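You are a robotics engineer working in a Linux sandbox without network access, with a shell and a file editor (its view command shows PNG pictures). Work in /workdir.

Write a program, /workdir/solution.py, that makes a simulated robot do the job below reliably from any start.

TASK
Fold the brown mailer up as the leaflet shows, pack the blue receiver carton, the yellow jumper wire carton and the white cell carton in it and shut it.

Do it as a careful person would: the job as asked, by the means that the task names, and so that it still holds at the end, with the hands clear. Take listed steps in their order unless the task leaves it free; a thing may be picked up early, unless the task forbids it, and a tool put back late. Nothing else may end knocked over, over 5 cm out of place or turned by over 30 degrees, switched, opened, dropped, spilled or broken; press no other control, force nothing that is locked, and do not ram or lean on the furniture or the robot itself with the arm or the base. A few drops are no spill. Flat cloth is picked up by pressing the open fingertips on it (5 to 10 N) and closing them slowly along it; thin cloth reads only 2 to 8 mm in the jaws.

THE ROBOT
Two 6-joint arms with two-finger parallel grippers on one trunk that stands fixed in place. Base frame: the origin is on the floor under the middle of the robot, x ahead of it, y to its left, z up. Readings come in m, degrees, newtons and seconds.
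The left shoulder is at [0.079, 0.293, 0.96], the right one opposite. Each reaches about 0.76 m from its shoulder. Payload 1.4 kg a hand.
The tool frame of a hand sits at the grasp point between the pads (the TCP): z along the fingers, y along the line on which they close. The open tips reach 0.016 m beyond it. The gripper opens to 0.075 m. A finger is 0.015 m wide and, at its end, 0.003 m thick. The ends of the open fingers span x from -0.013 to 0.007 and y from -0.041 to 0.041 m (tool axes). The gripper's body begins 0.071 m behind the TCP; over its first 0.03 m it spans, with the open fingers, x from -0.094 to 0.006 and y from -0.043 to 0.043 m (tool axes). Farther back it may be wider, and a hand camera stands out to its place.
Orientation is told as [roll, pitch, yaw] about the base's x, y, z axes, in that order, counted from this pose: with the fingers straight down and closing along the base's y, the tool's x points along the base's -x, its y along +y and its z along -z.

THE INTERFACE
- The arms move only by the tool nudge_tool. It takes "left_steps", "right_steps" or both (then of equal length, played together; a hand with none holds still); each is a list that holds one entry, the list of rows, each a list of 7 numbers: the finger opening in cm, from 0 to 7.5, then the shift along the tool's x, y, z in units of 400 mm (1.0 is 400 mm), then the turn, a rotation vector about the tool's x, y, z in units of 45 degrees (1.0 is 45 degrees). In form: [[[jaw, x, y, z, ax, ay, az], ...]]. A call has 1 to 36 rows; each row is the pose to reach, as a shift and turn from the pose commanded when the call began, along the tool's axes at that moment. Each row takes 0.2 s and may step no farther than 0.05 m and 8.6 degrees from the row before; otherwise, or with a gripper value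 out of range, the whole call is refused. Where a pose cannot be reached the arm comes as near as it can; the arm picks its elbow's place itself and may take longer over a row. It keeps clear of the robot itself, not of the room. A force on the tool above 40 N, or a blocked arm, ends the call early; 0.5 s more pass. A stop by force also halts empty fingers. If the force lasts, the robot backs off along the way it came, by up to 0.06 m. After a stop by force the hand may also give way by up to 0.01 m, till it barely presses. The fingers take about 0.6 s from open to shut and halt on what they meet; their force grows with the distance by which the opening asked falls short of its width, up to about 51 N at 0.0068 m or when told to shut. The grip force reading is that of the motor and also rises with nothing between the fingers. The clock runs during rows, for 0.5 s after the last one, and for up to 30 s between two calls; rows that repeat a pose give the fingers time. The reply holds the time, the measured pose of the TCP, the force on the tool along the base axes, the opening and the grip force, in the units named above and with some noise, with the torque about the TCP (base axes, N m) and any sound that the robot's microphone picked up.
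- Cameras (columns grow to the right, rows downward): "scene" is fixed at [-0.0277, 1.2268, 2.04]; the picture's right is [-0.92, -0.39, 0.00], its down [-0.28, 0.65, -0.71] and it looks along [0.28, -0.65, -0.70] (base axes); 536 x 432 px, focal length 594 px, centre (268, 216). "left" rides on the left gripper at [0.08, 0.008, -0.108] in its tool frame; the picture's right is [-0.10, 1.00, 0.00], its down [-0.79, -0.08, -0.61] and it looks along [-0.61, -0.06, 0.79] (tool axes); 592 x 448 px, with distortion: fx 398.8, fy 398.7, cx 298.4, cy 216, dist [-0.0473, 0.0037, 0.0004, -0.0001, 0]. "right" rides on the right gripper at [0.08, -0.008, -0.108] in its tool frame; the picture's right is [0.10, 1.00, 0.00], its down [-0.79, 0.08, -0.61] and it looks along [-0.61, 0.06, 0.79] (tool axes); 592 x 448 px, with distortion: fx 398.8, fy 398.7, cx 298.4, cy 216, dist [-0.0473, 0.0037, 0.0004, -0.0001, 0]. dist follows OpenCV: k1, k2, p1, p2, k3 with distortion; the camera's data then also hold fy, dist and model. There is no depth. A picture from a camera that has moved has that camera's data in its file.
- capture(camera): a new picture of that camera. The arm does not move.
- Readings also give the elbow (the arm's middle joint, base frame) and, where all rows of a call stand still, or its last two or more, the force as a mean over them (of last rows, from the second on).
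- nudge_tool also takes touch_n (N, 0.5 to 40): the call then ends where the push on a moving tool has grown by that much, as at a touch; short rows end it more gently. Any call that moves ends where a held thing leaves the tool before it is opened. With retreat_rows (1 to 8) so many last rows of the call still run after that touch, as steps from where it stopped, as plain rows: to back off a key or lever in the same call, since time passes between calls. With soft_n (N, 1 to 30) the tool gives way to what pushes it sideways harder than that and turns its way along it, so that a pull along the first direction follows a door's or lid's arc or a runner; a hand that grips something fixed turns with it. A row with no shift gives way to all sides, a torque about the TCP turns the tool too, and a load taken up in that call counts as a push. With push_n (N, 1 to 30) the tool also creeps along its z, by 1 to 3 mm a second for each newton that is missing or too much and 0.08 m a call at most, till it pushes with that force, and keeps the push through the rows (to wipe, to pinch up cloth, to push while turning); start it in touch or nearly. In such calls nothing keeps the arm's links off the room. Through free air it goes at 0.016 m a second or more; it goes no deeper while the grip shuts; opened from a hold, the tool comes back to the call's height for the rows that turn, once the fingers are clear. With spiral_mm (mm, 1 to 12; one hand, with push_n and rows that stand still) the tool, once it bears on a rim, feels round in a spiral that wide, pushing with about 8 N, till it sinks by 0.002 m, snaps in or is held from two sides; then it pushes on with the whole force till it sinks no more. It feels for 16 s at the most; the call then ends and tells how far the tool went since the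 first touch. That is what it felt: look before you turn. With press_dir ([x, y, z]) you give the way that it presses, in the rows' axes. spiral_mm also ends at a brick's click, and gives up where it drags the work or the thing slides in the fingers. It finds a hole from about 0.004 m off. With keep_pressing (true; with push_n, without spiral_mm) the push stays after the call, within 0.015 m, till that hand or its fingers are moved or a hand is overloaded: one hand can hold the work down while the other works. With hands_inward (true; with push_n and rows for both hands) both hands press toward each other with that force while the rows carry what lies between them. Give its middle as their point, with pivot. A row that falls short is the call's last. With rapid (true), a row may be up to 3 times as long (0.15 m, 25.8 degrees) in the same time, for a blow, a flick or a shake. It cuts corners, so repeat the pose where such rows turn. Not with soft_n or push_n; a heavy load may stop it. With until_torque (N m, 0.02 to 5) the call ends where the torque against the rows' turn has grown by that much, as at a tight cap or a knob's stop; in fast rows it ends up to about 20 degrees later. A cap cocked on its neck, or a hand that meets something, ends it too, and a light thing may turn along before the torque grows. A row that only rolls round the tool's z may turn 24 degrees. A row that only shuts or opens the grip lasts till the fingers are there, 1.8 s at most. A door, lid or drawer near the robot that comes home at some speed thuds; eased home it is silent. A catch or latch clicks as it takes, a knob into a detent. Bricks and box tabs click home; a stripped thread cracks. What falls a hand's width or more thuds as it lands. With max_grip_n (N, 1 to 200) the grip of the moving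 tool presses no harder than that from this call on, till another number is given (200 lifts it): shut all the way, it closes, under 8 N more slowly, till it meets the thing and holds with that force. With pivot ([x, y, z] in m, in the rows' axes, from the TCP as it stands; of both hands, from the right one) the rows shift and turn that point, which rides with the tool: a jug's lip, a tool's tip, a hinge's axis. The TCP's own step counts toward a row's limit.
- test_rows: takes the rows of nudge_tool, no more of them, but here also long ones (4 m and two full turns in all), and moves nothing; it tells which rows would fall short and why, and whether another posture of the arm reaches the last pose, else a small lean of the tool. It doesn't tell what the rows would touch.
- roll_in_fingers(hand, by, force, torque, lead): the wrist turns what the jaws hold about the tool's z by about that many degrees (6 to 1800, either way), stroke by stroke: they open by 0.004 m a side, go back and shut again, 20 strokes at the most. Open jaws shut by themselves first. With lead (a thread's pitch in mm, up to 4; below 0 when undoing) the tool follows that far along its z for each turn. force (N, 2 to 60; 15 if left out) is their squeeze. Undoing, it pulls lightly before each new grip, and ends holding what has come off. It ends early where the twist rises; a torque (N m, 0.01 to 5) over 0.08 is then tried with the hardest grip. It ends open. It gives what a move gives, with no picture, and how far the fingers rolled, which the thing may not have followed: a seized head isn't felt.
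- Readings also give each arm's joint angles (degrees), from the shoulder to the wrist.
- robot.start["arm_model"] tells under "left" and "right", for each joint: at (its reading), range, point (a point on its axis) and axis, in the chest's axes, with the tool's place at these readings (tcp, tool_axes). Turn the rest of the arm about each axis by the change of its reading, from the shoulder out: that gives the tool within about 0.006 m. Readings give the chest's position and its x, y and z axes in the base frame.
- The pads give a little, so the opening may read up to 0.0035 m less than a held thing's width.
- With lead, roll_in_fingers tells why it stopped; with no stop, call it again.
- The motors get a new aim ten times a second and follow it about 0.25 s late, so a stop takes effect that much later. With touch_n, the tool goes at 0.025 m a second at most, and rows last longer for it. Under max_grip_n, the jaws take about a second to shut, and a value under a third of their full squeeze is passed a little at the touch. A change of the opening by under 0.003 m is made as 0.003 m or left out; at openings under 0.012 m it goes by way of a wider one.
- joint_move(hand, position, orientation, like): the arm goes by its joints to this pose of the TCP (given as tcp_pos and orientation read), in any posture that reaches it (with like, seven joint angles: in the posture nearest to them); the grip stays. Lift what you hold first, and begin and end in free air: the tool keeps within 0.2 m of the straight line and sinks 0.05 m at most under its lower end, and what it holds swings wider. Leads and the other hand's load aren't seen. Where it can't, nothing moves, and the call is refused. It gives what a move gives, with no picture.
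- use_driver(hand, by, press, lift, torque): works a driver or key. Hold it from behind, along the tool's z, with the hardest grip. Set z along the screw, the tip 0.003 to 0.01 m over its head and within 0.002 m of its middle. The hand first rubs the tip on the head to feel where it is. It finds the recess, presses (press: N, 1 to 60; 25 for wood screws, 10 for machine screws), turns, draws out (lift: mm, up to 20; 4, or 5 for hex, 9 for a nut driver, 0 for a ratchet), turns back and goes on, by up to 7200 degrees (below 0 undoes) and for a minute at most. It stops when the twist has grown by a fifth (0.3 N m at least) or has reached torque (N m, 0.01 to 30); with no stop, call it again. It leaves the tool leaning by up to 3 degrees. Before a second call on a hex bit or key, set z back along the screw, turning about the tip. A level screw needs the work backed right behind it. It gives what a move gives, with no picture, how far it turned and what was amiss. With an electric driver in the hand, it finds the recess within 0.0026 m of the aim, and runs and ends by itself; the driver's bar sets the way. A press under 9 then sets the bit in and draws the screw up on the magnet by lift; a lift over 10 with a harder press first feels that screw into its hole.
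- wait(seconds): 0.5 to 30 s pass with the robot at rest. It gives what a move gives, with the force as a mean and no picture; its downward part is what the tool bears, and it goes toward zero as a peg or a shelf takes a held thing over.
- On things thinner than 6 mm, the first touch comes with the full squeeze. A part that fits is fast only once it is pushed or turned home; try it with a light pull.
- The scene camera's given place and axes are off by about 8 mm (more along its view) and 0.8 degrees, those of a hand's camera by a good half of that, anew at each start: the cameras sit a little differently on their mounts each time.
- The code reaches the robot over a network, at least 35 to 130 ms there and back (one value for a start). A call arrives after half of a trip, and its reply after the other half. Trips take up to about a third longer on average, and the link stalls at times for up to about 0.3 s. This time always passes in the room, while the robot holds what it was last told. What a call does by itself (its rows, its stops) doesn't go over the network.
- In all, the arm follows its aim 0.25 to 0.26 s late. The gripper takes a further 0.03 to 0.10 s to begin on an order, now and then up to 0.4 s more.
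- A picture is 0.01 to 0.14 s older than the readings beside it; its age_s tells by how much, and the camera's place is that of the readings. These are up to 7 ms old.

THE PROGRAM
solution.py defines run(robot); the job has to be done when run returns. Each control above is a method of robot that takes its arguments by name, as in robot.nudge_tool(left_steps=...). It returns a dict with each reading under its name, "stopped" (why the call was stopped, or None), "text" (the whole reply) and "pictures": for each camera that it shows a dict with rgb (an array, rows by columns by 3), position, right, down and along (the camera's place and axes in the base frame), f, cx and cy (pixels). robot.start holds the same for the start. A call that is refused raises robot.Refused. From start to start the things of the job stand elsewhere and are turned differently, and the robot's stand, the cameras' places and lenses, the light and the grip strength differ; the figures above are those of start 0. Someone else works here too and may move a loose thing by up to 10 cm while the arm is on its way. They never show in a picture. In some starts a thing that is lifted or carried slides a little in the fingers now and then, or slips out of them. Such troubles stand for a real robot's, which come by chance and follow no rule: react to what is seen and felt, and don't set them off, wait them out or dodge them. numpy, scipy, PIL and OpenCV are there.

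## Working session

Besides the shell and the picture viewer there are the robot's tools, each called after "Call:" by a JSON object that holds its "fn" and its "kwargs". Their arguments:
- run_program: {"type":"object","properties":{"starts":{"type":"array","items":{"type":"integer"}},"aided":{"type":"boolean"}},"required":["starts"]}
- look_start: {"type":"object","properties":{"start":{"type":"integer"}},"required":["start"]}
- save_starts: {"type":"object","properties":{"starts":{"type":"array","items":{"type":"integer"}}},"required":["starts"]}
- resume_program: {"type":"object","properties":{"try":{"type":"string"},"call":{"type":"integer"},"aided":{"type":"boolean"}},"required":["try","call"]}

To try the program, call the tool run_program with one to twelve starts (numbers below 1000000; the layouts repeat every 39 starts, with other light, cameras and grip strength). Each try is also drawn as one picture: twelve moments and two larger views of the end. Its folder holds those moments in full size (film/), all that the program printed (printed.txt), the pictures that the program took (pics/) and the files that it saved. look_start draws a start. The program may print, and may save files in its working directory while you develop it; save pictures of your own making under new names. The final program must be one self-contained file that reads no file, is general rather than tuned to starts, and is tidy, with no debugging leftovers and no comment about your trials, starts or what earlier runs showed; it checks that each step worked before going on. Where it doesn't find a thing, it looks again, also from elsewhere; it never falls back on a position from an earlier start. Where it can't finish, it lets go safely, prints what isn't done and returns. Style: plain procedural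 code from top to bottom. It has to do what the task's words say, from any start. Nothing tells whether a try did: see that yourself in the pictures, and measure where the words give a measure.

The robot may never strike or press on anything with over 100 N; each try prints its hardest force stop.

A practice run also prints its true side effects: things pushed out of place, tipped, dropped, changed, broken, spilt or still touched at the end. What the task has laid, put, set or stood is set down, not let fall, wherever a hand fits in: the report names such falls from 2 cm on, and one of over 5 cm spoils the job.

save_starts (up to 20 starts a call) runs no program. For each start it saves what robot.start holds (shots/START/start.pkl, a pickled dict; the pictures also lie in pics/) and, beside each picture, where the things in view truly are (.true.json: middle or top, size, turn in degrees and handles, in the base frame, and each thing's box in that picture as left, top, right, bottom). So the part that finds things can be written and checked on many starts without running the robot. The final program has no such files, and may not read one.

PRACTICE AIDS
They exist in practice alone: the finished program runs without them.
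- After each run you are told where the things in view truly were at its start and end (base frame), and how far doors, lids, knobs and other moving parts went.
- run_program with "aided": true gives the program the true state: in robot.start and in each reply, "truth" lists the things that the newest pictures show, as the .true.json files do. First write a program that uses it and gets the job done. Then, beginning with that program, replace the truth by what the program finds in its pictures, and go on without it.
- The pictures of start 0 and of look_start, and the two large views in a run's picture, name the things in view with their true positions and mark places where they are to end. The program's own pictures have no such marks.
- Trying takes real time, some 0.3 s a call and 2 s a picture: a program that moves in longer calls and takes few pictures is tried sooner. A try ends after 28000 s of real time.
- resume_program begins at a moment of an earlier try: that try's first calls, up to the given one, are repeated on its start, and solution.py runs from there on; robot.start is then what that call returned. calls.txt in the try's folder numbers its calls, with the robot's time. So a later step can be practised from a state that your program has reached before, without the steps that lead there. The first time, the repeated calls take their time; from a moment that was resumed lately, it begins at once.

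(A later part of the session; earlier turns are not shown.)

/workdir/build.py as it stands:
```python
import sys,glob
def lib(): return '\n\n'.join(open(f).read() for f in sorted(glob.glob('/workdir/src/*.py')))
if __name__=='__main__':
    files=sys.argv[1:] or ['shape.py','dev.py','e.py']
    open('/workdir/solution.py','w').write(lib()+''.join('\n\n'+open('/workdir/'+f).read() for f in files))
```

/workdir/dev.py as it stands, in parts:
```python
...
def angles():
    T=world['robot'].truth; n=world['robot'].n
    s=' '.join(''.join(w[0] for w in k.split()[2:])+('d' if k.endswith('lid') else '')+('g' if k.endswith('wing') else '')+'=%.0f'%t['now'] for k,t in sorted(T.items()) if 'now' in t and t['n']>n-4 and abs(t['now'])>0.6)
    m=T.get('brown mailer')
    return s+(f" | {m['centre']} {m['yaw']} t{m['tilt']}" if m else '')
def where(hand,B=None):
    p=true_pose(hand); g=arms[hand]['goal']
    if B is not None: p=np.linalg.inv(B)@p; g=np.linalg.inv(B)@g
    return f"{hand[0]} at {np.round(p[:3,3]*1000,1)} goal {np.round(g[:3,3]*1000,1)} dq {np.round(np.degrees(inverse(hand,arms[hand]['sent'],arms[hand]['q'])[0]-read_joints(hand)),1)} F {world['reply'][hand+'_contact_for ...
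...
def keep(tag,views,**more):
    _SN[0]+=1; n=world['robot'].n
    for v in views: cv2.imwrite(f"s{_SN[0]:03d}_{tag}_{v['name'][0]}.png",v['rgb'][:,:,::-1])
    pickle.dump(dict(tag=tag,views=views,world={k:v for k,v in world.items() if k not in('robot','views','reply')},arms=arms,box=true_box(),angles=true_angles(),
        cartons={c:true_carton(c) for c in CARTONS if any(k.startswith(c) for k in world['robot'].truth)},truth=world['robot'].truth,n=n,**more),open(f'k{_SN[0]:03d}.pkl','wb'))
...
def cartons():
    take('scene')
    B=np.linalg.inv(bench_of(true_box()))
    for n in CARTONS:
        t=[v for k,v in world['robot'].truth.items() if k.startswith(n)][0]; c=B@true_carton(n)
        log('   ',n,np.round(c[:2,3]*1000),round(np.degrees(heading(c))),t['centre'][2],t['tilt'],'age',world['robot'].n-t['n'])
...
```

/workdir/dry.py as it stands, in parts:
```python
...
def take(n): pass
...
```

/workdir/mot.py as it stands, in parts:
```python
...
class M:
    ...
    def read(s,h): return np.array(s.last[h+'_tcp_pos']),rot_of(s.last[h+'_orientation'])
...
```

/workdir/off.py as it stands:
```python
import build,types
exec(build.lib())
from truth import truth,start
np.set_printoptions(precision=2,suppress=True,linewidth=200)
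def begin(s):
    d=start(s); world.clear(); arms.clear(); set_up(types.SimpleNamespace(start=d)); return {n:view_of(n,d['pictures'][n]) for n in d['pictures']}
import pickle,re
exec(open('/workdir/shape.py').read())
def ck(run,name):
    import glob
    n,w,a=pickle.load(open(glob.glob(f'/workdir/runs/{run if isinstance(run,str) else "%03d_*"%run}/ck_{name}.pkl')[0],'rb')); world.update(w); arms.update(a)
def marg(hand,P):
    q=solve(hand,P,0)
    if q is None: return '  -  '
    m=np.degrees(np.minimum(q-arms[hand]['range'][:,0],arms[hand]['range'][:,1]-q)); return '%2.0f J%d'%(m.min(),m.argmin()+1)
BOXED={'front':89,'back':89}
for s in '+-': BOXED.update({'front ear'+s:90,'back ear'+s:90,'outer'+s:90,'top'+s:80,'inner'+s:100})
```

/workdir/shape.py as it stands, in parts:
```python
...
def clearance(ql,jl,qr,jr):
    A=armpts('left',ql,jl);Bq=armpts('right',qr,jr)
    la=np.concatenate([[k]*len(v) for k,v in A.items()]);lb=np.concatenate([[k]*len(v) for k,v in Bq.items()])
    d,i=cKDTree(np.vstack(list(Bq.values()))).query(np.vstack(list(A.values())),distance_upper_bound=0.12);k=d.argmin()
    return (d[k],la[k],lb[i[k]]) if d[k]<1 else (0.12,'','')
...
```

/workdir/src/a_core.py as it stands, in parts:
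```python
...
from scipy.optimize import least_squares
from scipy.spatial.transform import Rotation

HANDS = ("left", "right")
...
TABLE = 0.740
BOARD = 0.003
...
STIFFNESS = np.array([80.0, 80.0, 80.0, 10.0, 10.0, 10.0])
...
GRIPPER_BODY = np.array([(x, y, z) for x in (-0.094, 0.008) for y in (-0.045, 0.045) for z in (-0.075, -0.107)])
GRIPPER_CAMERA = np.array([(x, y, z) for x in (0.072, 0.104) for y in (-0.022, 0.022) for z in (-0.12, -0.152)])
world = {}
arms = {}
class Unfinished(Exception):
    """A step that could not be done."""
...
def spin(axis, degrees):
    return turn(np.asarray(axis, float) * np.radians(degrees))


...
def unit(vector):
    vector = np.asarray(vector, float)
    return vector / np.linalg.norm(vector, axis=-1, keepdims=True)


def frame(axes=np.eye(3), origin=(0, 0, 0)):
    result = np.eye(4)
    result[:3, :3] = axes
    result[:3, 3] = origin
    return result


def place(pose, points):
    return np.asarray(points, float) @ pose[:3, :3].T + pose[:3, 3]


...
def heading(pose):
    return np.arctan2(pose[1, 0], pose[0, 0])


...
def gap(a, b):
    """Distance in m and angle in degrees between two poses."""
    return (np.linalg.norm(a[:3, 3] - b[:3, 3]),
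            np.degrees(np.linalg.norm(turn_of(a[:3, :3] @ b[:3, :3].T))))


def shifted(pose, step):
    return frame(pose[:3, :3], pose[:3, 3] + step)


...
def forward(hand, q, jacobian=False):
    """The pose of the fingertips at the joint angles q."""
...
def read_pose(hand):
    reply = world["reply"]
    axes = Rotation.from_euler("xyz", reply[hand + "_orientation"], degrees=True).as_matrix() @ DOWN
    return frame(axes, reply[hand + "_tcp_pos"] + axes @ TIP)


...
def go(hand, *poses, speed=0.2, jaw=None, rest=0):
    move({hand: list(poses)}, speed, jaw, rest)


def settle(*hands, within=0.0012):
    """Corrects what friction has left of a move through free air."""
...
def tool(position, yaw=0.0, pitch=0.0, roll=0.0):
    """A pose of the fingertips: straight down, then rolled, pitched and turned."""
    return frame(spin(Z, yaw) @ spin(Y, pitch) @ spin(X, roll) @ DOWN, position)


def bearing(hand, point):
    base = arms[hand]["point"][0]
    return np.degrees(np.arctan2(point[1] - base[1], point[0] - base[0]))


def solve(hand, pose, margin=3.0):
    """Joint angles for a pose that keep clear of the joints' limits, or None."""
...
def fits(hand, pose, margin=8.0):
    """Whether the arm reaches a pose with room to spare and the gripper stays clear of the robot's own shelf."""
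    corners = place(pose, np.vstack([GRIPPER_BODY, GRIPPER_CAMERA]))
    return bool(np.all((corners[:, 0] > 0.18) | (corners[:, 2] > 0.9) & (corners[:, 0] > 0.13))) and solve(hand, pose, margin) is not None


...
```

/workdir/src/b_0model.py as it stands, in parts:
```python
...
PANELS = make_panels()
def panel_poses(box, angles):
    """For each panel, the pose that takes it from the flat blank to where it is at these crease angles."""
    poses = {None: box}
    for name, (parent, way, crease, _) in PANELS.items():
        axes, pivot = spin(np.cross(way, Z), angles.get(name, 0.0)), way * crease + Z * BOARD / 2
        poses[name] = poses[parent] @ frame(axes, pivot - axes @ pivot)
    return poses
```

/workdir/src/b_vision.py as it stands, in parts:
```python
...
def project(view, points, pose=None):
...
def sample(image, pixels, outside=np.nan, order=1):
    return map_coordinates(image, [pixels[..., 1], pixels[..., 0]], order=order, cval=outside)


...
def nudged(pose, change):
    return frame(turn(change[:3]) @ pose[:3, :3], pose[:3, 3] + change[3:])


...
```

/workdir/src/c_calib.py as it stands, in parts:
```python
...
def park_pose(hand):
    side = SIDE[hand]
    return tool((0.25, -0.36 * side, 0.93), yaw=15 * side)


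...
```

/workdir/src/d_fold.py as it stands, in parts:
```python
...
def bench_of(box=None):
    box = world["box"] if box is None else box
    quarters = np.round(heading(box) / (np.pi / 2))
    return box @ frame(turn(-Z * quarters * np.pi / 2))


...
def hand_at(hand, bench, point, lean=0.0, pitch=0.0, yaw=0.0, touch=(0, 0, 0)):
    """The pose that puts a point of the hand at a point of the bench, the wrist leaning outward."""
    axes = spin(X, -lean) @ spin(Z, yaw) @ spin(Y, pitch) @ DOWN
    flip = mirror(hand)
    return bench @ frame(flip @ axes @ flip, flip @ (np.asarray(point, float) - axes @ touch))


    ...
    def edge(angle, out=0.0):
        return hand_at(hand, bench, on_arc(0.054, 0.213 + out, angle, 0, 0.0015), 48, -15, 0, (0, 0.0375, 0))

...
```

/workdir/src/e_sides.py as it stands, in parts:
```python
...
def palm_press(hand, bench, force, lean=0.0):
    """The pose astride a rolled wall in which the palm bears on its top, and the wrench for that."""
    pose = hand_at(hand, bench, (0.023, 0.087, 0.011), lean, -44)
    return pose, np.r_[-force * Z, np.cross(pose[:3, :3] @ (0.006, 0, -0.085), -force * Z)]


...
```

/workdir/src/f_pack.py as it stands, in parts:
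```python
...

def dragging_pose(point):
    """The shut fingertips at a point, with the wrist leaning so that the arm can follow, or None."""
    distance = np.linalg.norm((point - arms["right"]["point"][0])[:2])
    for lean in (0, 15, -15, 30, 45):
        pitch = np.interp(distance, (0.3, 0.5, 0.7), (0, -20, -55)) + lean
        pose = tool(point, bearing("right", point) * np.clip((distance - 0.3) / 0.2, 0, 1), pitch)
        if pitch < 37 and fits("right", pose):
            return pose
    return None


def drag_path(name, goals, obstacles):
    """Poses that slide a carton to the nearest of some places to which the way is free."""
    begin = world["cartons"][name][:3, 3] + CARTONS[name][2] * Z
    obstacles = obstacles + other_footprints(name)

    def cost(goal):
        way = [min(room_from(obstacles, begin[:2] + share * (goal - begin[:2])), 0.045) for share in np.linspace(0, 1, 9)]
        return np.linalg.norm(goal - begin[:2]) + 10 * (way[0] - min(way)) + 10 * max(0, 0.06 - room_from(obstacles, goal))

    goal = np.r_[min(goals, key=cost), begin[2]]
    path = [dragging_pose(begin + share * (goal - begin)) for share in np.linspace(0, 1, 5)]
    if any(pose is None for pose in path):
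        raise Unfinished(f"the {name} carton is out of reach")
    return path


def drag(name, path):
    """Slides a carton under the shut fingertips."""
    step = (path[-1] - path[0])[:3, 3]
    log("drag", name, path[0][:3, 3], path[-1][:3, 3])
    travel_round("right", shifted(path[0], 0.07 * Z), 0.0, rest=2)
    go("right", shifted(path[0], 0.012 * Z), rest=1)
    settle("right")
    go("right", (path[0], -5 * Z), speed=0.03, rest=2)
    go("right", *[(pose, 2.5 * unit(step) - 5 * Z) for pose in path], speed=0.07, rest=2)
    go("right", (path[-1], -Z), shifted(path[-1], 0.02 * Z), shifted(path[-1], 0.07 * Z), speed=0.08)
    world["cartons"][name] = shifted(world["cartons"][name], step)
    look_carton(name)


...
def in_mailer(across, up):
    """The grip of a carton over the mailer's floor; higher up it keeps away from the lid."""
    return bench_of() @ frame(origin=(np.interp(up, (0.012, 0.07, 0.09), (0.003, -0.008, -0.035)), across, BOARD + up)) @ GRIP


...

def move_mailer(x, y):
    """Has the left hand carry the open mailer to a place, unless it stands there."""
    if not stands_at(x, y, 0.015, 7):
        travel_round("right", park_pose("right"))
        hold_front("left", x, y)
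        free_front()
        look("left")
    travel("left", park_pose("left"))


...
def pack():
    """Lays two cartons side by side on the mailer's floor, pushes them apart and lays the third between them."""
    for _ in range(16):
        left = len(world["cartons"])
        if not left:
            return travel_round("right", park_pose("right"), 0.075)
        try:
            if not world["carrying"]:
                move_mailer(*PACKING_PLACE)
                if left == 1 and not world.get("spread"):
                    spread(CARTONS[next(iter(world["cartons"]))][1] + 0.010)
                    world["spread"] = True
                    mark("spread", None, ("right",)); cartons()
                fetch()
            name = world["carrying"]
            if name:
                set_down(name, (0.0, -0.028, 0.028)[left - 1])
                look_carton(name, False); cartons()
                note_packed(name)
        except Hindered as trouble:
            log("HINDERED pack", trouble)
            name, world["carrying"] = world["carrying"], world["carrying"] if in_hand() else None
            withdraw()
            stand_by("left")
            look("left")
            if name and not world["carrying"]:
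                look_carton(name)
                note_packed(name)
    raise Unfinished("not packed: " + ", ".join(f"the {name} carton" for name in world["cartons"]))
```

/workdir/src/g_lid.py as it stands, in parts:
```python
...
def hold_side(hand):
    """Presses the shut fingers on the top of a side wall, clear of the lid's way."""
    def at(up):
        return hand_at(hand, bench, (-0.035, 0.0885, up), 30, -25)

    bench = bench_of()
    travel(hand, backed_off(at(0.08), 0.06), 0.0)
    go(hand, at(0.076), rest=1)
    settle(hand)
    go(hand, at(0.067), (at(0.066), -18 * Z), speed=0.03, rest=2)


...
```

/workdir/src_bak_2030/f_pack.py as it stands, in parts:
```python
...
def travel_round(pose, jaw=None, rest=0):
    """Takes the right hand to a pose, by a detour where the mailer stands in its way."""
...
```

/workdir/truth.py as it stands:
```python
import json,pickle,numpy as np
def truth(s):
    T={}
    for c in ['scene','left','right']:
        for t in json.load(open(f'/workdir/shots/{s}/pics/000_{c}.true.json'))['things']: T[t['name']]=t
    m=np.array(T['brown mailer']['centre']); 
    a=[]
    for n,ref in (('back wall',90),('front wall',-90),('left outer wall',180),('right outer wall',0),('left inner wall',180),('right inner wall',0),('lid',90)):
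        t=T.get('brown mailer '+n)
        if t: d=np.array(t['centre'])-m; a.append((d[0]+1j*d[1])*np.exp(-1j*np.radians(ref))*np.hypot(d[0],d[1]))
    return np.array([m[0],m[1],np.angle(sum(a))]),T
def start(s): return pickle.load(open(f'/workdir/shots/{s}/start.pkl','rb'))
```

View /workdir/v/a.png

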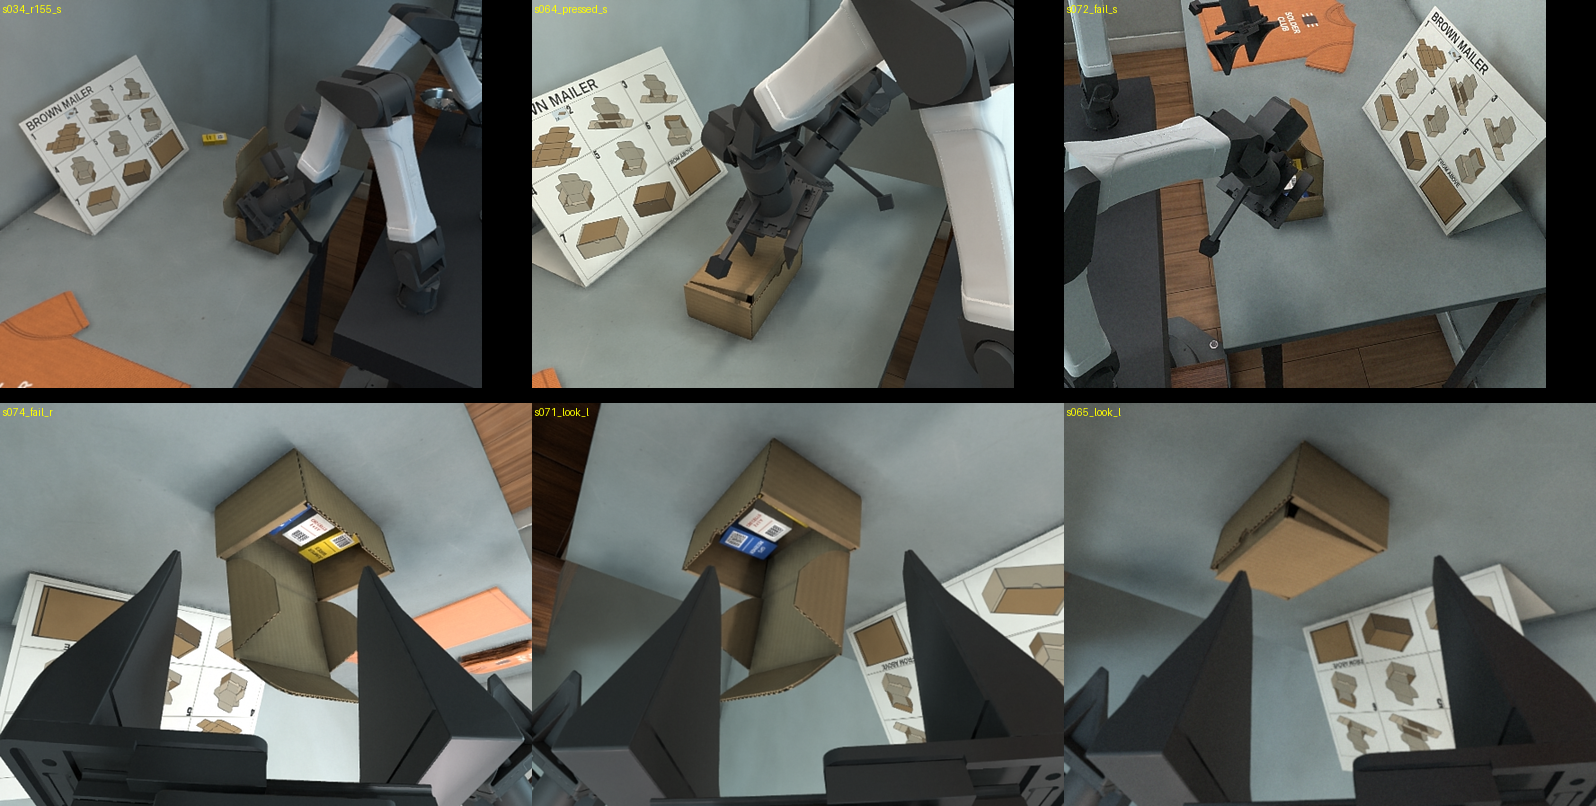

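```bash
cd /workdir && cat > o1.py <<'E'
from off import *
for s in (29,5,11,25,37):
    ck(f'090_start{s}','tuck'); out=[]
    for hand in HANDS:
        P=hand_at(hand,bench_of(),(-0.035,0.0885,0.066),30,-25); q=solve(hand,P); J=forward(hand,q,True)[1]
        st=J.T@np.r_[0,0,-18,0,0,0]/STIFFNESS; C=forward(hand,q+st); out.append((np.round(gap(P,C)[0]*1000),np.round(gap(P,C)[1],1),np.round(np.degrees(st),1)))
    print(s,world['box'][:2,3],out)
for s in (19,5):
  ck(f'090_start{s}','lifted-')
  for hand in HANDS: print(hand,np.degrees(arms[hand]['q']),gap(arms[hand]['sent'],read_pose(hand)),world['reply'][hand+'_contact_force'],world['reply'][hand+'_ft_torque'])
  bench=bench_of(); P=palm_press('left',bench,0)[0]; q=solve('left',P); print(clearance(q,0.013,arms['right']['q'],0.003))
  for F,l in ((20,-5),(23,-7)):
    P,w=palm_press('left',bench,F,l); q=solve('left',P); st=forward('left',q,True)[1].T@w/STIFFNESS; print(gap(P,forward('left',q+st)),np.degrees(st))
E
python3 o1.py; sed -n '755,761p' runs/090_start29/calls.txt | tr '\n' ';'
```

```text
29 [0.44 0.15] [(np.float64(81.0), np.float64(15.7), array([ 0. ,  4. ,  3.1,  6.8,  8.6, -2.3])), (np.float64(141.0), np.float64(24.3), array([ 0. ,  6.2,  4.3, 13.6,  4. , -2.3]))]
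5 [0.44 0.15] [(np.float64(80.0), np.float64(15.5), array([ 0. ,  4.1,  3.1,  6.5,  8.8, -2.3])), (np.float64(142.0), np.float64(24.4), array([ 0. ,  6.2,  4.3, 13.7,  3.8, -2.3]))]
11 [0.44 0.15] [(np.float64(81.0), np.float64(15.7), array([ 0. ,  4.1,  3.1,  6.7,  8.6, -2.3])), (np.float64(142.0), np.float64(24.3), array([ 0. ,  6.2,  4.3, 13.5,  4. , -2.3]))]
25 [0.44 0.15] [(np.float64(81.0), np.float64(15.8), array([ 0. ,  4.1,  3.1,  6.8,  8.6, -2.3])), (np.float64(141.0), np.float64(24.3), array([ 0. ,  6.2,  4.3, 13.5,  4.1, -2.3]))]
37 [0.44 0.15] [(np.float64(81.0), np.float64(15.6), array([ 0. ,  4.1,  3.1,  6.6,  8.7, -2.3])), (np.float64(142.0), np.float64(24.4), array([ 0. ,  6.2,  4.3, 13.7,  3.9, -2.3]))]
left [ -9.72  -0.95 113.67  58.6   64.51 -51.48] (np.float64(0.009140332619038306), np.float64(1.5799325362807983)) [5.6, 0.9, 0.7] [-0.08, -0.09, 0.07]
right [ 42.36  35.99 108.35   5.05  62.81 -40.8 ] (np.float64(0.05656724552331826), np.float64(8.892335616557508)) [-0.6, -0.4, 10.8] [-0.06, 0.07, -0.05]
(np.float64(0.07280319413388163), np.str_('m5'), np.str_('m5'))
(np.float64(0.09163534466121008), np.float64(15.737020887727088)) [ 0.    4.59  2.75  8.45 -1.81  0.51]
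(np.float64(0.10324704577210686), np.float64(17.73343332957486)) [ 0.    5.28  3.15  9.39 -2.48  0.81]
left [ -9.75  -0.9  113.64  58.61  64.52 -51.5 ] (np.float64(0.007736414265718722), np.float64(1.5487398999664324)) [4.6, 0.9, 1.0] [-0.15, -0.08, 0.04]
right [ 42.36  35.99 108.36   5.05  62.81 -40.79] (np.float64(0.057927226352176106), np.float64(9.296271094866475)) [-0.9, -0.8, 11.9] [-0.03, 0.03, 0.01]
(np.float64(0.0710413880164213), np.str_('m5'), np.str_('m5'))
(np.float64(0.09124049735575111), np.float64(15.68496444921291)) [ 0.    4.57  2.75  8.41 -1.83  0.49]
(np.float64(0.1027627555890459), np.float64(17.666212107405826)) [ 0.    5.27  3.14  9.34 -2.5   0.79]
755 1506.3 s nudge_tool;756 1507.5 s nudge_tool;757 1509.0 s nudge_tool;758 1510.2 s nudge_tool;759 1511.4 s nudge_tool;760 1514.5 s nudge_tool;761 1515.3 s joint_move;
```

```bash
cd /workdir && for s in 5 11 25 37 29; do echo $s $(grep -B4 'CK packed' runs/090_start$s/log.txt | grep age | sed -E 's/ +/ /g; s/ 0.75[0-9] [0-9]+ age.*//'); done; grep -h 'moved' runs/090_start*/log.txt | grep carton | grep -Ev 'moved \[ *-?[0-9]\. +-?[0-9]\.\]' | cut -c1-80; grep -h '^look' runs/090_start*/log.txt | grep -Ev 'moved \[ *-?[0-9]\. +-?[0-9]\.\]' | sed -E 's/[a-z]+=-?[0-9]+ //g' | cut -c1-110; grep -h '^way' runs/090_start*/log.txt | wc -l; grep -A1 pressed runs/090_start5/log.txt | head -0;  grep -B1 '^pressed' runs/090_start5/log.txt | cut -c1-100
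```

```text
5 blue [ 4. -7.] 2 yellow [ 5. -56.] -173 white [ 4. 43.] -5
11 blue [-6. -0.] -179 yellow [ 3. -49.] -174 white [-9. 52.] -178
25 blue [ 0. -0.] 0 yellow [ -1. -51.] 0 white [ 2. 53.] -6
37 blue [ -2. -48.] -178 yellow [ 2. 51.] 175 white [1. 1.] 0
29 blue [ 2. -49.] 6 yellow [ 1. 49.] -4 white [-3. -1.] -180
carton white [ 0.7376 -0.0492] moved [-234. -101.] 0
carton white [ 0.7376 -0.0492] moved [-234. -101.] 0
carton white [ 0.7376 -0.0492] moved [-234. -101.] 0
carton white [ 0.7376 -0.0492] moved [-234. -101.] 0
carton white [ 0.7376 -0.0492] moved [-234. -101.] 0
carton white [ 0.7376 -0.0492] moved [-234. -101.] 0
carton white [ 0.7376 -0.0492] moved [-234. -101.] 0
carton white [ 0.7376 -0.0492] moved [-234. -101.] 0
carton white [ 0.7376 -0.0492] moved [-234. -101.] 0
carton white [ 0.7376 -0.0492] moved [-234. -101.] 0
carton white [ 0.7376 -0.0492] moved [-234. -101.] 0
carton white [ 0.7376 -0.0492] moved [-234. -101.] 0
carton yellow [ 0.7386 -0.1606] moved [ 201. -144.] 0
carton yellow [ 0.7386 -0.1606] moved [ 201. -144.] 0
carton yellow [ 0.7386 -0.1606] moved [ 201. -144.] 0
carton yellow [ 0.7386 -0.1606] moved [ 201. -144.] 0
carton yellow [ 0.7386 -0.1606] moved [ 201. -144.] 0
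carton yellow [ 0.7386 -0.1606] moved [ 201. -144.] 0
carton yellow [ 0.7386 -0.1606] moved [ 201. -144.] 0
carton yellow [ 0.7386 -0.1606] moved [ 201. -144.] 0
carton yellow [ 0.7386 -0.1606] moved [ 201. -144.] 0
carton yellow [ 0.7386 -0.1606] moved [ 201. -144.] 0
carton yellow [ 0.7386 -0.1606] moved [ 201. -144.] 0
carton blue [ 0.2426 -0.1148] moved [ -3. -12.] 1
carton yellow [ 0.5276 -0.1401] moved [-10.  -4.] 7
carton blue [ 0.3492 -0.1844] moved [68.  5.] 0
carton blue [ 0.3646 -0.2262] moved [15. 10.] 0
carton blue [ 0.6953 -0.0547] moved [-214.   75.] 0
carton blue [ 0.6953 -0.0547] moved [-214.   75.] 0
carton blue [ 0.6953 -0.0547] moved [-214.   75.] 0
carton blue [ 0.6953 -0.0547] moved [-214.   75.] 0
carton blue [ 0.6953 -0.0547] moved [-214.   75.] 0
carton blue [ 0.6953 -0.0547] moved [-214.   75.] 0
carton blue [ 0.6953 -0.0547] moved [-214.   75.] 0
carton blue [ 0.6953 -0.0547] moved [-214.   75.] 0
carton blue [ 0.6953 -0.0547] moved [-214.   75.] 0
carton blue [ 0.6963 -0.0547] moved [-214.   76.] 0
carton blue [ 0.6963 -0.0547] moved [-214.   76.] 0
look r ()  | [0.394, 0.15, 0.742] -1.0 t0 moved [-6. 10.] -2.9
look r ('front', 'back') | [0.395, 0.159, 0.742] -1.0 t0 moved [ 1. 10.] 0.4
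look r ()  | [0.328, 0.166, 0.742] -49.0 t0 moved [-18.  -3.] -6.7
look r ()  | [0.433, 0.114, 0.742] 1.0 t0 moved [  8. -10.] 1.5
35
    l at [-39.9  -2.6  73.6] goal [-45.   -4.5  68.3] dq [-0.1  4.9  3.4  0.2  0.6 -0.2] F [-0.3, 1.
pressed bw=91 fw=90 liw=93 llwg=89 lwt=86 ld=80 riw=96 rlwg=94 row=90 rwt=84 tf=98 | [0.443, 0.143, 
--
    l at [-44.4  -2.1  62.6] goal [-45.   -4.5  68.3] dq [-0.2  3.6  2.6  1.3  0.7 -0.3] F [0.6, 0.4
pressed bw=91 fw=89 liw=94 llwg=89 low=90 lwt=86 ld=92 riw=95 rlwg=93 row=90 rwt=85 tf=88 | [0.445, 
```

```bash
cd /workdir && cat > o1.py <<'E'
from off import *
ck('090_start12','left')
for p in ((0.742,-0.035),(0.742,-0.156),(0.76,0.0),(0.70,-0.058),(0.65,-0.1)):
    P=np.r_[p,TABLE+0.017]; print(p)
    for twist in (0,-45,-75,-90,45,75,90):
        r=[]
        for pitch in (-30,-40,-45,-50,-55,-60,-65,-70):
            pose=tool(P,bearing('right',P),pitch)@frame(spin(Z,twist))
            z=(place(pose,np.vstack([GRIPPER_BODY,GRIPPER_CAMERA]))[:,2].min()-TABLE)*1000
            r.append('%3.0f/%s'%(z,marg('right',pose).strip().replace(' ','')) if solve('right',pose,0) is not None else '   -   ')
        if twist in (0,-75,75,90): print('  ',twist,*r)
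E
python3 o1.py
```

```text
(0.742, -0.035)
   0    -       -       -       -       -    -13/25J3 -27/35J2 -40/37J2
   -75    -       -       -       -     23/27J3  15/34J2   7/35J2  -0/34J2
   75    -       -       -       -     23/27J3  15/34J2   7/35J2  -0/34J2
   90    -       -       -       -     23/30J6  16/30J6   8/30J6   0/30J6
(0.742, -0.156)
   0    -       -       -     14/31J3   1/43J2 -13/45J2 -27/46J2 -40/46J2
   -75    -       -     38/35J3  30/42J2  23/44J2  15/45J2   7/44J2  -0/42J2
   75    -       -     38/35J3  30/42J2  23/44J2  15/45J2   7/44J2  -0/42J2
   90    -     46/22J3  38/31J6  31/31J6  23/31J6  16/30J6   8/30J6   0/30J6
(0.76, 0.0)
   0    -       -       -       -       -       -       -       -   
   -75    -       -       -       -       -       -       -       -   
   75    -       -       -       -       -       -       -       -   
   90    -       -       -       -       -       -       -      0/18J2
(0.7, -0.058)
   0    -       -     28/22J3  14/43J2   1/47J2 -13/48J2 -27/49J2 -40/48J2
   -75    -     45/30J3  38/43J2  30/46J6  23/46J6  15/45J6   7/45J6  -0/45J6
   75    -     45/30J3  38/43J2  30/46J6  23/46J6  15/45J6   7/45J6  -0/45J6
   90    -     46/31J6  38/31J6  31/31J6  23/31J6  16/30J6   8/30J6   0/30J6
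(0.65, -0.1)
   0  69/21J3  42/54J2  28/57J2  14/59J2   1/60J2 -13/60J4 -27/50J4 -40/40J4
   -75  59/47J6  45/47J6  38/46J6  30/46J6  23/46J6  15/46J6   7/44J4  -0/35J4
   75  59/47J6  45/47J6  38/46J6  30/46J6  23/46J6  15/46J6   7/44J4  -0/35J4
   90  59/32J6  46/32J6  38/32J6  31/31J6  23/31J6  16/31J6   8/30J6   0/30J6
```

```bash
cd /workdir && python3 - <<'E'
def sub(f,a,b,n=1):
    s=open(f).read(); assert a in s,(f,a); open(f,'w').write(s.replace(a,b) if n==0 else s.replace(a,b,n))
def cut(f,a,b):
    s=open(f).read(); i=s.index(a); j=s.index(b,i) if b else len(s); open(f,'w').write(s[:i]+s[j:]); return s[i:j]
p='src/f_pack.py'; g='src/g_lid.py'
cut(p,'def dragging_pose','def drag_path')
sub(p,'def drag_path','''def dragging_pose(point, twist):
    """The shut fingertips at a point, with the wrist leaning so that the arm can follow, or None."""
    distance = np.linalg.norm((point - arms["right"]["point"][0])[:2])
    for lean in (0, 5, -5, 10, -10, 15, -15, 30, 45):
        pitch = np.interp(distance, (0.3, 0.5, 0.7), (0, -20, -50)) + lean
        pose = tool(point, bearing("right", point) * np.clip((distance - 0.3) / 0.2, 0, 1), pitch) @ frame(spin(Z, twist))
        lowest = place(pose, np.vstack([GRIPPER_BODY, GRIPPER_CAMERA]))[:, 2].min()
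        if pitch < 37 and lowest > TABLE + 0.02 and fits("right", pose):
            return pose
    return None


def drag_path''')
cut(p,'    path = [dragging_pose(begin','def drag(')
sub(p,'def drag(','''    for twist in (0, -75):
        path = [dragging_pose(begin + share * (goal - begin), twist) for share in np.linspace(0, 1, 5)]
        if all(pose is not None for pose in path):
            return path
    raise Unfinished(f"the {name} carton is out of reach")


def drag(''')
sub(p,'def move_mailer','''def gather():
    """Slides the outer cartons up to the middle one, out of the way of the lid's wings."""
    go("right", in_mailer(0.02, 0.09), in_mailer(0.02, 0.07), jaw=0.0, rest=1)
    for side in (1, -1):
        begin, end = (in_mailer(side * across, 0.013) for across in (0.047, 0.036))
        force = 2 * unit((end - begin)[:3, 3]) - 5 * Z
        go("right", shifted(begin, 0.025 * Z), shifted(begin, 0.01 * Z), speed=0.1, rest=1)
        settle("right")
        go("right", (begin, -5 * Z), (begin, force), (end, force), speed=0.03, rest=2)
        go("right", (end, -Z), shifted(end, 0.025 * Z), speed=0.06)
    go("right", in_mailer(-0.02, 0.07), in_mailer(-0.02, 0.09), speed=0.1)


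def move_mailer''')
sub(p,'''            return travel_round("right", park_pose("right"), 0.075)
''','''            gather(); keep("inside", [take("right")]); cartons()
            return travel_round("right", park_pose("right"), 0.075)
''')
sub(g,'(at(0.066), -18 * Z)','(at(0.066), -(18 if hand == "left" else 13) * Z)')
E
cat > src/b_wtrack.py <<'E'
# ------------------------------------------------------ tracking the mailer

RANGES = {"front": (0, 110), "back": (0, 110), "lid": (-20, 94), "tuck": (-10, 125), "front ear": (-20, 135),
          "back ear": (-30, 135), "wing": (-15, 135), "outer": (0, 90), "top": (0, 99), "inner": (0, 110)}


def make_marks():
    """Points along all cut edges and creases: their panel, place, outward direction and whether on a crease."""
    marks = []
    for index, (name, (parent, way, crease, corners)) in enumerate(PANELS.items()):
        corners = np.c_[corners, np.full(len(corners), BOARD / 2)]
        hinges = [(other[1], other[2]) for other in PANELS.values() if other[0] == name]
        for a, b in zip(corners, np.roll(corners, -1, 0)):
            length = np.linalg.norm(b - a)
            if length < 0.005 or any(max(abs(a @ way - at), abs(b @ way - at)) < 1e-4 for way, at in hinges):
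                continue
            outward = np.cross(b - a, Z) / length
            outward *= np.sign(outward @ (a - corners.mean(0)))
            folds = bool(parent) and max(abs(a @ way - crease), abs(b @ way - crease)) < 1e-4
            count = max(1, round(length / 0.005))
            marks += [(index, a + (b - a) * (k + 0.5) / count, outward, folds) for k in range(count)]
    return [np.array(column) for column in zip(*marks)]


MARK_PANEL, MARK_POINT, MARK_OUTWARD, MARK_FOLDS = make_marks()
PARENT = np.array([list(PANELS).index(panel[0] or "base") for panel in PANELS.values()])
HULLS = [ConvexHull(panel[3]).equations for panel in PANELS.values()]


def stacked_poses(box, angles):
    return np.array([pose for name, pose in panel_poses(box, angles).items() if name])


def hidden(eye, points, poses, slack):
    """Which points lie more than slack behind a panel, seen from the eye."""
    result = np.zeros(len(points), bool)
    depth = np.linalg.norm(points - eye, axis=1)
    for pose, hull in zip(poses, HULLS):
        begin, rays = (eye - pose[:3, 3]) @ pose[:3, :3], (points - eye) @ pose[:3, :3]
        share = (BOARD / 2 - begin[2]) / np.where(np.abs(rays[:, 2]) < 1e-9, 1e-9, rays[:, 2])
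        hits = begin[:2] + share[:, None] * rays[:, :2]
        result |= (share > 0) & ((1 - share) * depth > slack) & ((hits @ hull[:, :2].T + hull[:, 2]).max(1) < 0.0005)
    return result


def visible_marks(view, poses):
    """The marks that a camera sees, each moved to the face of the board that shows its edge: panel, place, direction."""
    eye, own = view["pose"][:3, 3], poses[MARK_PANEL]
    points = np.einsum("nij,nj->ni", own[:, :3, :3], MARK_POINT) + own[:, :3, 3]
    outward, normal, parent = np.einsum("nij,nj->ni", own[:, :3, :3], MARK_OUTWARD), own[:, :3, 2], poses[PARENT[MARK_PANEL], :3, 2]
    facing, beyond, facing_parent = (((eye - points) * way).sum(1) for way in (normal, outward, parent))
    corner = (normal + parent) / np.maximum(1 + (normal * parent).sum(1), 0.8)[:, None]
    inner = (facing > 0) & (facing_parent > 0)
    shift = np.where(MARK_FOLDS[:, None], corner * np.where(inner, 1, -0.8)[:, None], -normal * np.sign(facing * beyond)[:, None])
    points = points + shift * BOARD / 2
    seen = ~MARK_FOLDS | ((normal * parent).sum(1) < 0.8)
    seen &= ~hidden(eye, points, poses, 0.005) & (sample(view["free"], project(view, points), 0, 0) > 0)
    local = np.einsum("nji,nj->ni", own[:, :3, :3], points - own[:, :3, 3])
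    return MARK_PANEL[seen], local[seen], points[seen], np.cross(normal, outward)[seen]


def colour_planes(view):
    """Brightness and warmth of a picture, scaled so that a step of 1 is a plain edge."""
    if "planes" not in view:
        rgb = np.log(cv2.GaussianBlur(view["rgb"].astype(np.float32), (0, 0), 0.9) + 12)
        view["planes"] = rgb.mean(2) / 0.14, (rgb[..., 0] - rgb[..., 2]) / 0.1
    return view["planes"]


def edge_profiles(view, points, along, reach):
    """How plain an edge the picture has at each offset across a model's edges; also the pixels at those offsets."""
    pixels = project(view, points)
    along = unit(project(view, points + along * 1e-3) - pixels + 1e-9)
    across = along[:, ::-1] * (1, -1)
    line = pixels[:, None] + np.arange(-reach - 1.5, reach + 1.51, 0.5)[:, None] * across[:, None]
    steps = 0
    for plane in colour_planes(view):
        profile = np.mean([sample(plane, line + aside * along[:, None]) for aside in (-3, 0, 3)], axis=0)
        steps = steps + np.nan_to_num(profile[:, 6:] - profile[:, :-6]) ** 2
    return np.sqrt(steps) * sample(view["free"], line[:, 3:-3], 0, 0), line[:, 3:-3], across


def edge_support(views, box, angles):
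    """For each mark in sight, from 0 to 1, how plain an edge lies there."""
    poses, support = stacked_poses(box, angles), []
    for view in views:
        strength = edge_profiles(view, *visible_marks(view, poses)[2:], 2)[0]
        support.append(np.minimum((strength * np.exp(-np.linspace(-0.7, 0.7, strength.shape[1]) ** 2)).max(1), 1))
    return np.concatenate(support)


def fit_mailer(views, box, angles, loose, reaches):
    """Fits the mailer's pose and the loose panels' angles to the edges in the pictures."""
    def state(values):
        return nudged(box, values[:6]), {**angles, **{name: angles.get(name, 0.0) + np.degrees(change)
                                                     for name, change in zip(loose, values[6:])}}

    values = np.zeros(6 + len(loose))
    spread = np.r_[0.006, 0.006, 0.1, 0.02, 0.02, 0.0015, [0.2] * len(loose)]
    for reach in reaches:
        poses, found = stacked_poses(*state(values)), []
        for view in views:
            panels, local, points, along = visible_marks(view, poses)
            strength, line, across = edge_profiles(view, points, along, reach)
            peaks = np.zeros_like(strength)
            peaks[:, 1:-1] = strength[:, 1:-1] * (strength[:, 1:-1] >= np.maximum(strength[:, 2:], strength[:, :-2]))
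            peaks = np.minimum(peaks, 3) * np.exp(-np.linspace(-1, 1, strength.shape[1]) ** 2)
            good = peaks.max(1) > 0.4
            found.append((view, panels[good], local[good], line[good, peaks[good].argmax(1)], across[good]))

        def misses(values):
            poses = stacked_poses(*state(values))
            result = [((project(view, np.einsum("nij,nj->ni", poses[panels, :3, :3], local) + poses[panels, :3, 3]) - pixels)
                       * across).sum(1) for view, panels, local, pixels, across in found]
            return np.concatenate(result + [np.tile(values / spread, 8)])

        values = least_squares(misses, values, loss="cauchy", f_scale=max(1.0, reach / 4), x_scale=spread, max_nfev=6).x
    return state(values)


def scan_angle(views, box, angles, name):
    """The angle of one panel at which the pictures support the mailer's edges best."""
    low, high = RANGES[name.rstrip("+-")]
    trials = np.arange(low, high + 1, 2.0 if name in ("back", "lid") else 3.0)
    scores = [(edge_support(views, box, {**angles, name: trial}) - 0.45).sum() - 0.02 * abs(trial - angles.get(name, 0.0))
              for trial in trials]
    return trials[np.argmax(scores)]
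E
sed -i 's/^from scipy.spatial.transform import Rotation/from scipy.spatial import ConvexHull\nfrom scipy.spatial.transform import Rotation/' src/a_core.py
cat > vis.py <<'E'
from off import *
import glob,time,sys
def log(*a): pass
def load(f):
    k=pickle.load(open(f,'rb')); world.clear(); world.update(k['world']); arms.update(k['arms']); k['f']=f; return k
def looks(pat='090_*',tags=('look',)):
    for f in sorted(glob.glob(f'/workdir/runs/{pat}/k*.pkl')):
        k=load(f)
        if k['tag'] in tags: yield k
def draw(view,box,angles,col=(0,255,0),im=None):
    im=view['rgb'][:,:,::-1].copy() if im is None else im
    for u,v in project(view,visible_marks(view,stacked_poses(box,angles))[2]): cv2.circle(im,(int(round(u)),int(round(v))),1,col,-1)
    return im
def sheet(ims,cols=3,scale=1.0):
    h=max(i.shape[0] for i in ims); w=max(i.shape[1] for i in ims); rows=-(-len(ims)//cols); S=np.zeros((rows*h,cols*w,3),np.uint8)
    for n,i in enumerate(ims): S[n//cols*h:n//cols*h+i.shape[0],n%cols*w:n%cols*w+i.shape[1]]=i
    cv2.imwrite('/workdir/v/a.png',cv2.resize(S,None,fx=scale,fy=scale,interpolation=cv2.INTER_AREA))
def err(box,k):
    d=np.linalg.inv(k['box'])@box; return np.r_[d[:2,3]*1000,np.degrees(heading(d))]
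E
cat > o1.py <<'E'
from vis import *
ims=[]
for k in looks('090_start37'):
    if k['names']: 
        v=k['views'][0]; im=draw(v,k['box'],k['angles']); cv2.putText(im,k['f'][-8:-4]+' '+k['names'][0],(5,15),0,0.5,(0,255,255)); ims.append(im)
print(len(ims)); sheet([ims[i] for i in (0,1,3,5,6,13,14,15)]+[ims[-2]][:0],4,0.85)
E
python3 o1.py
```

```text
15Traceback (most recent call last):
  File "/workdir/o1.py", line 6, in <module>
    print(len(ims)); sheet([ims[i] for i in (0,1,3,5,6,13,14,15)]+[ims[-2]][:0],4,0.85)
                            ~~~^^^
IndexError: list index out of range
```

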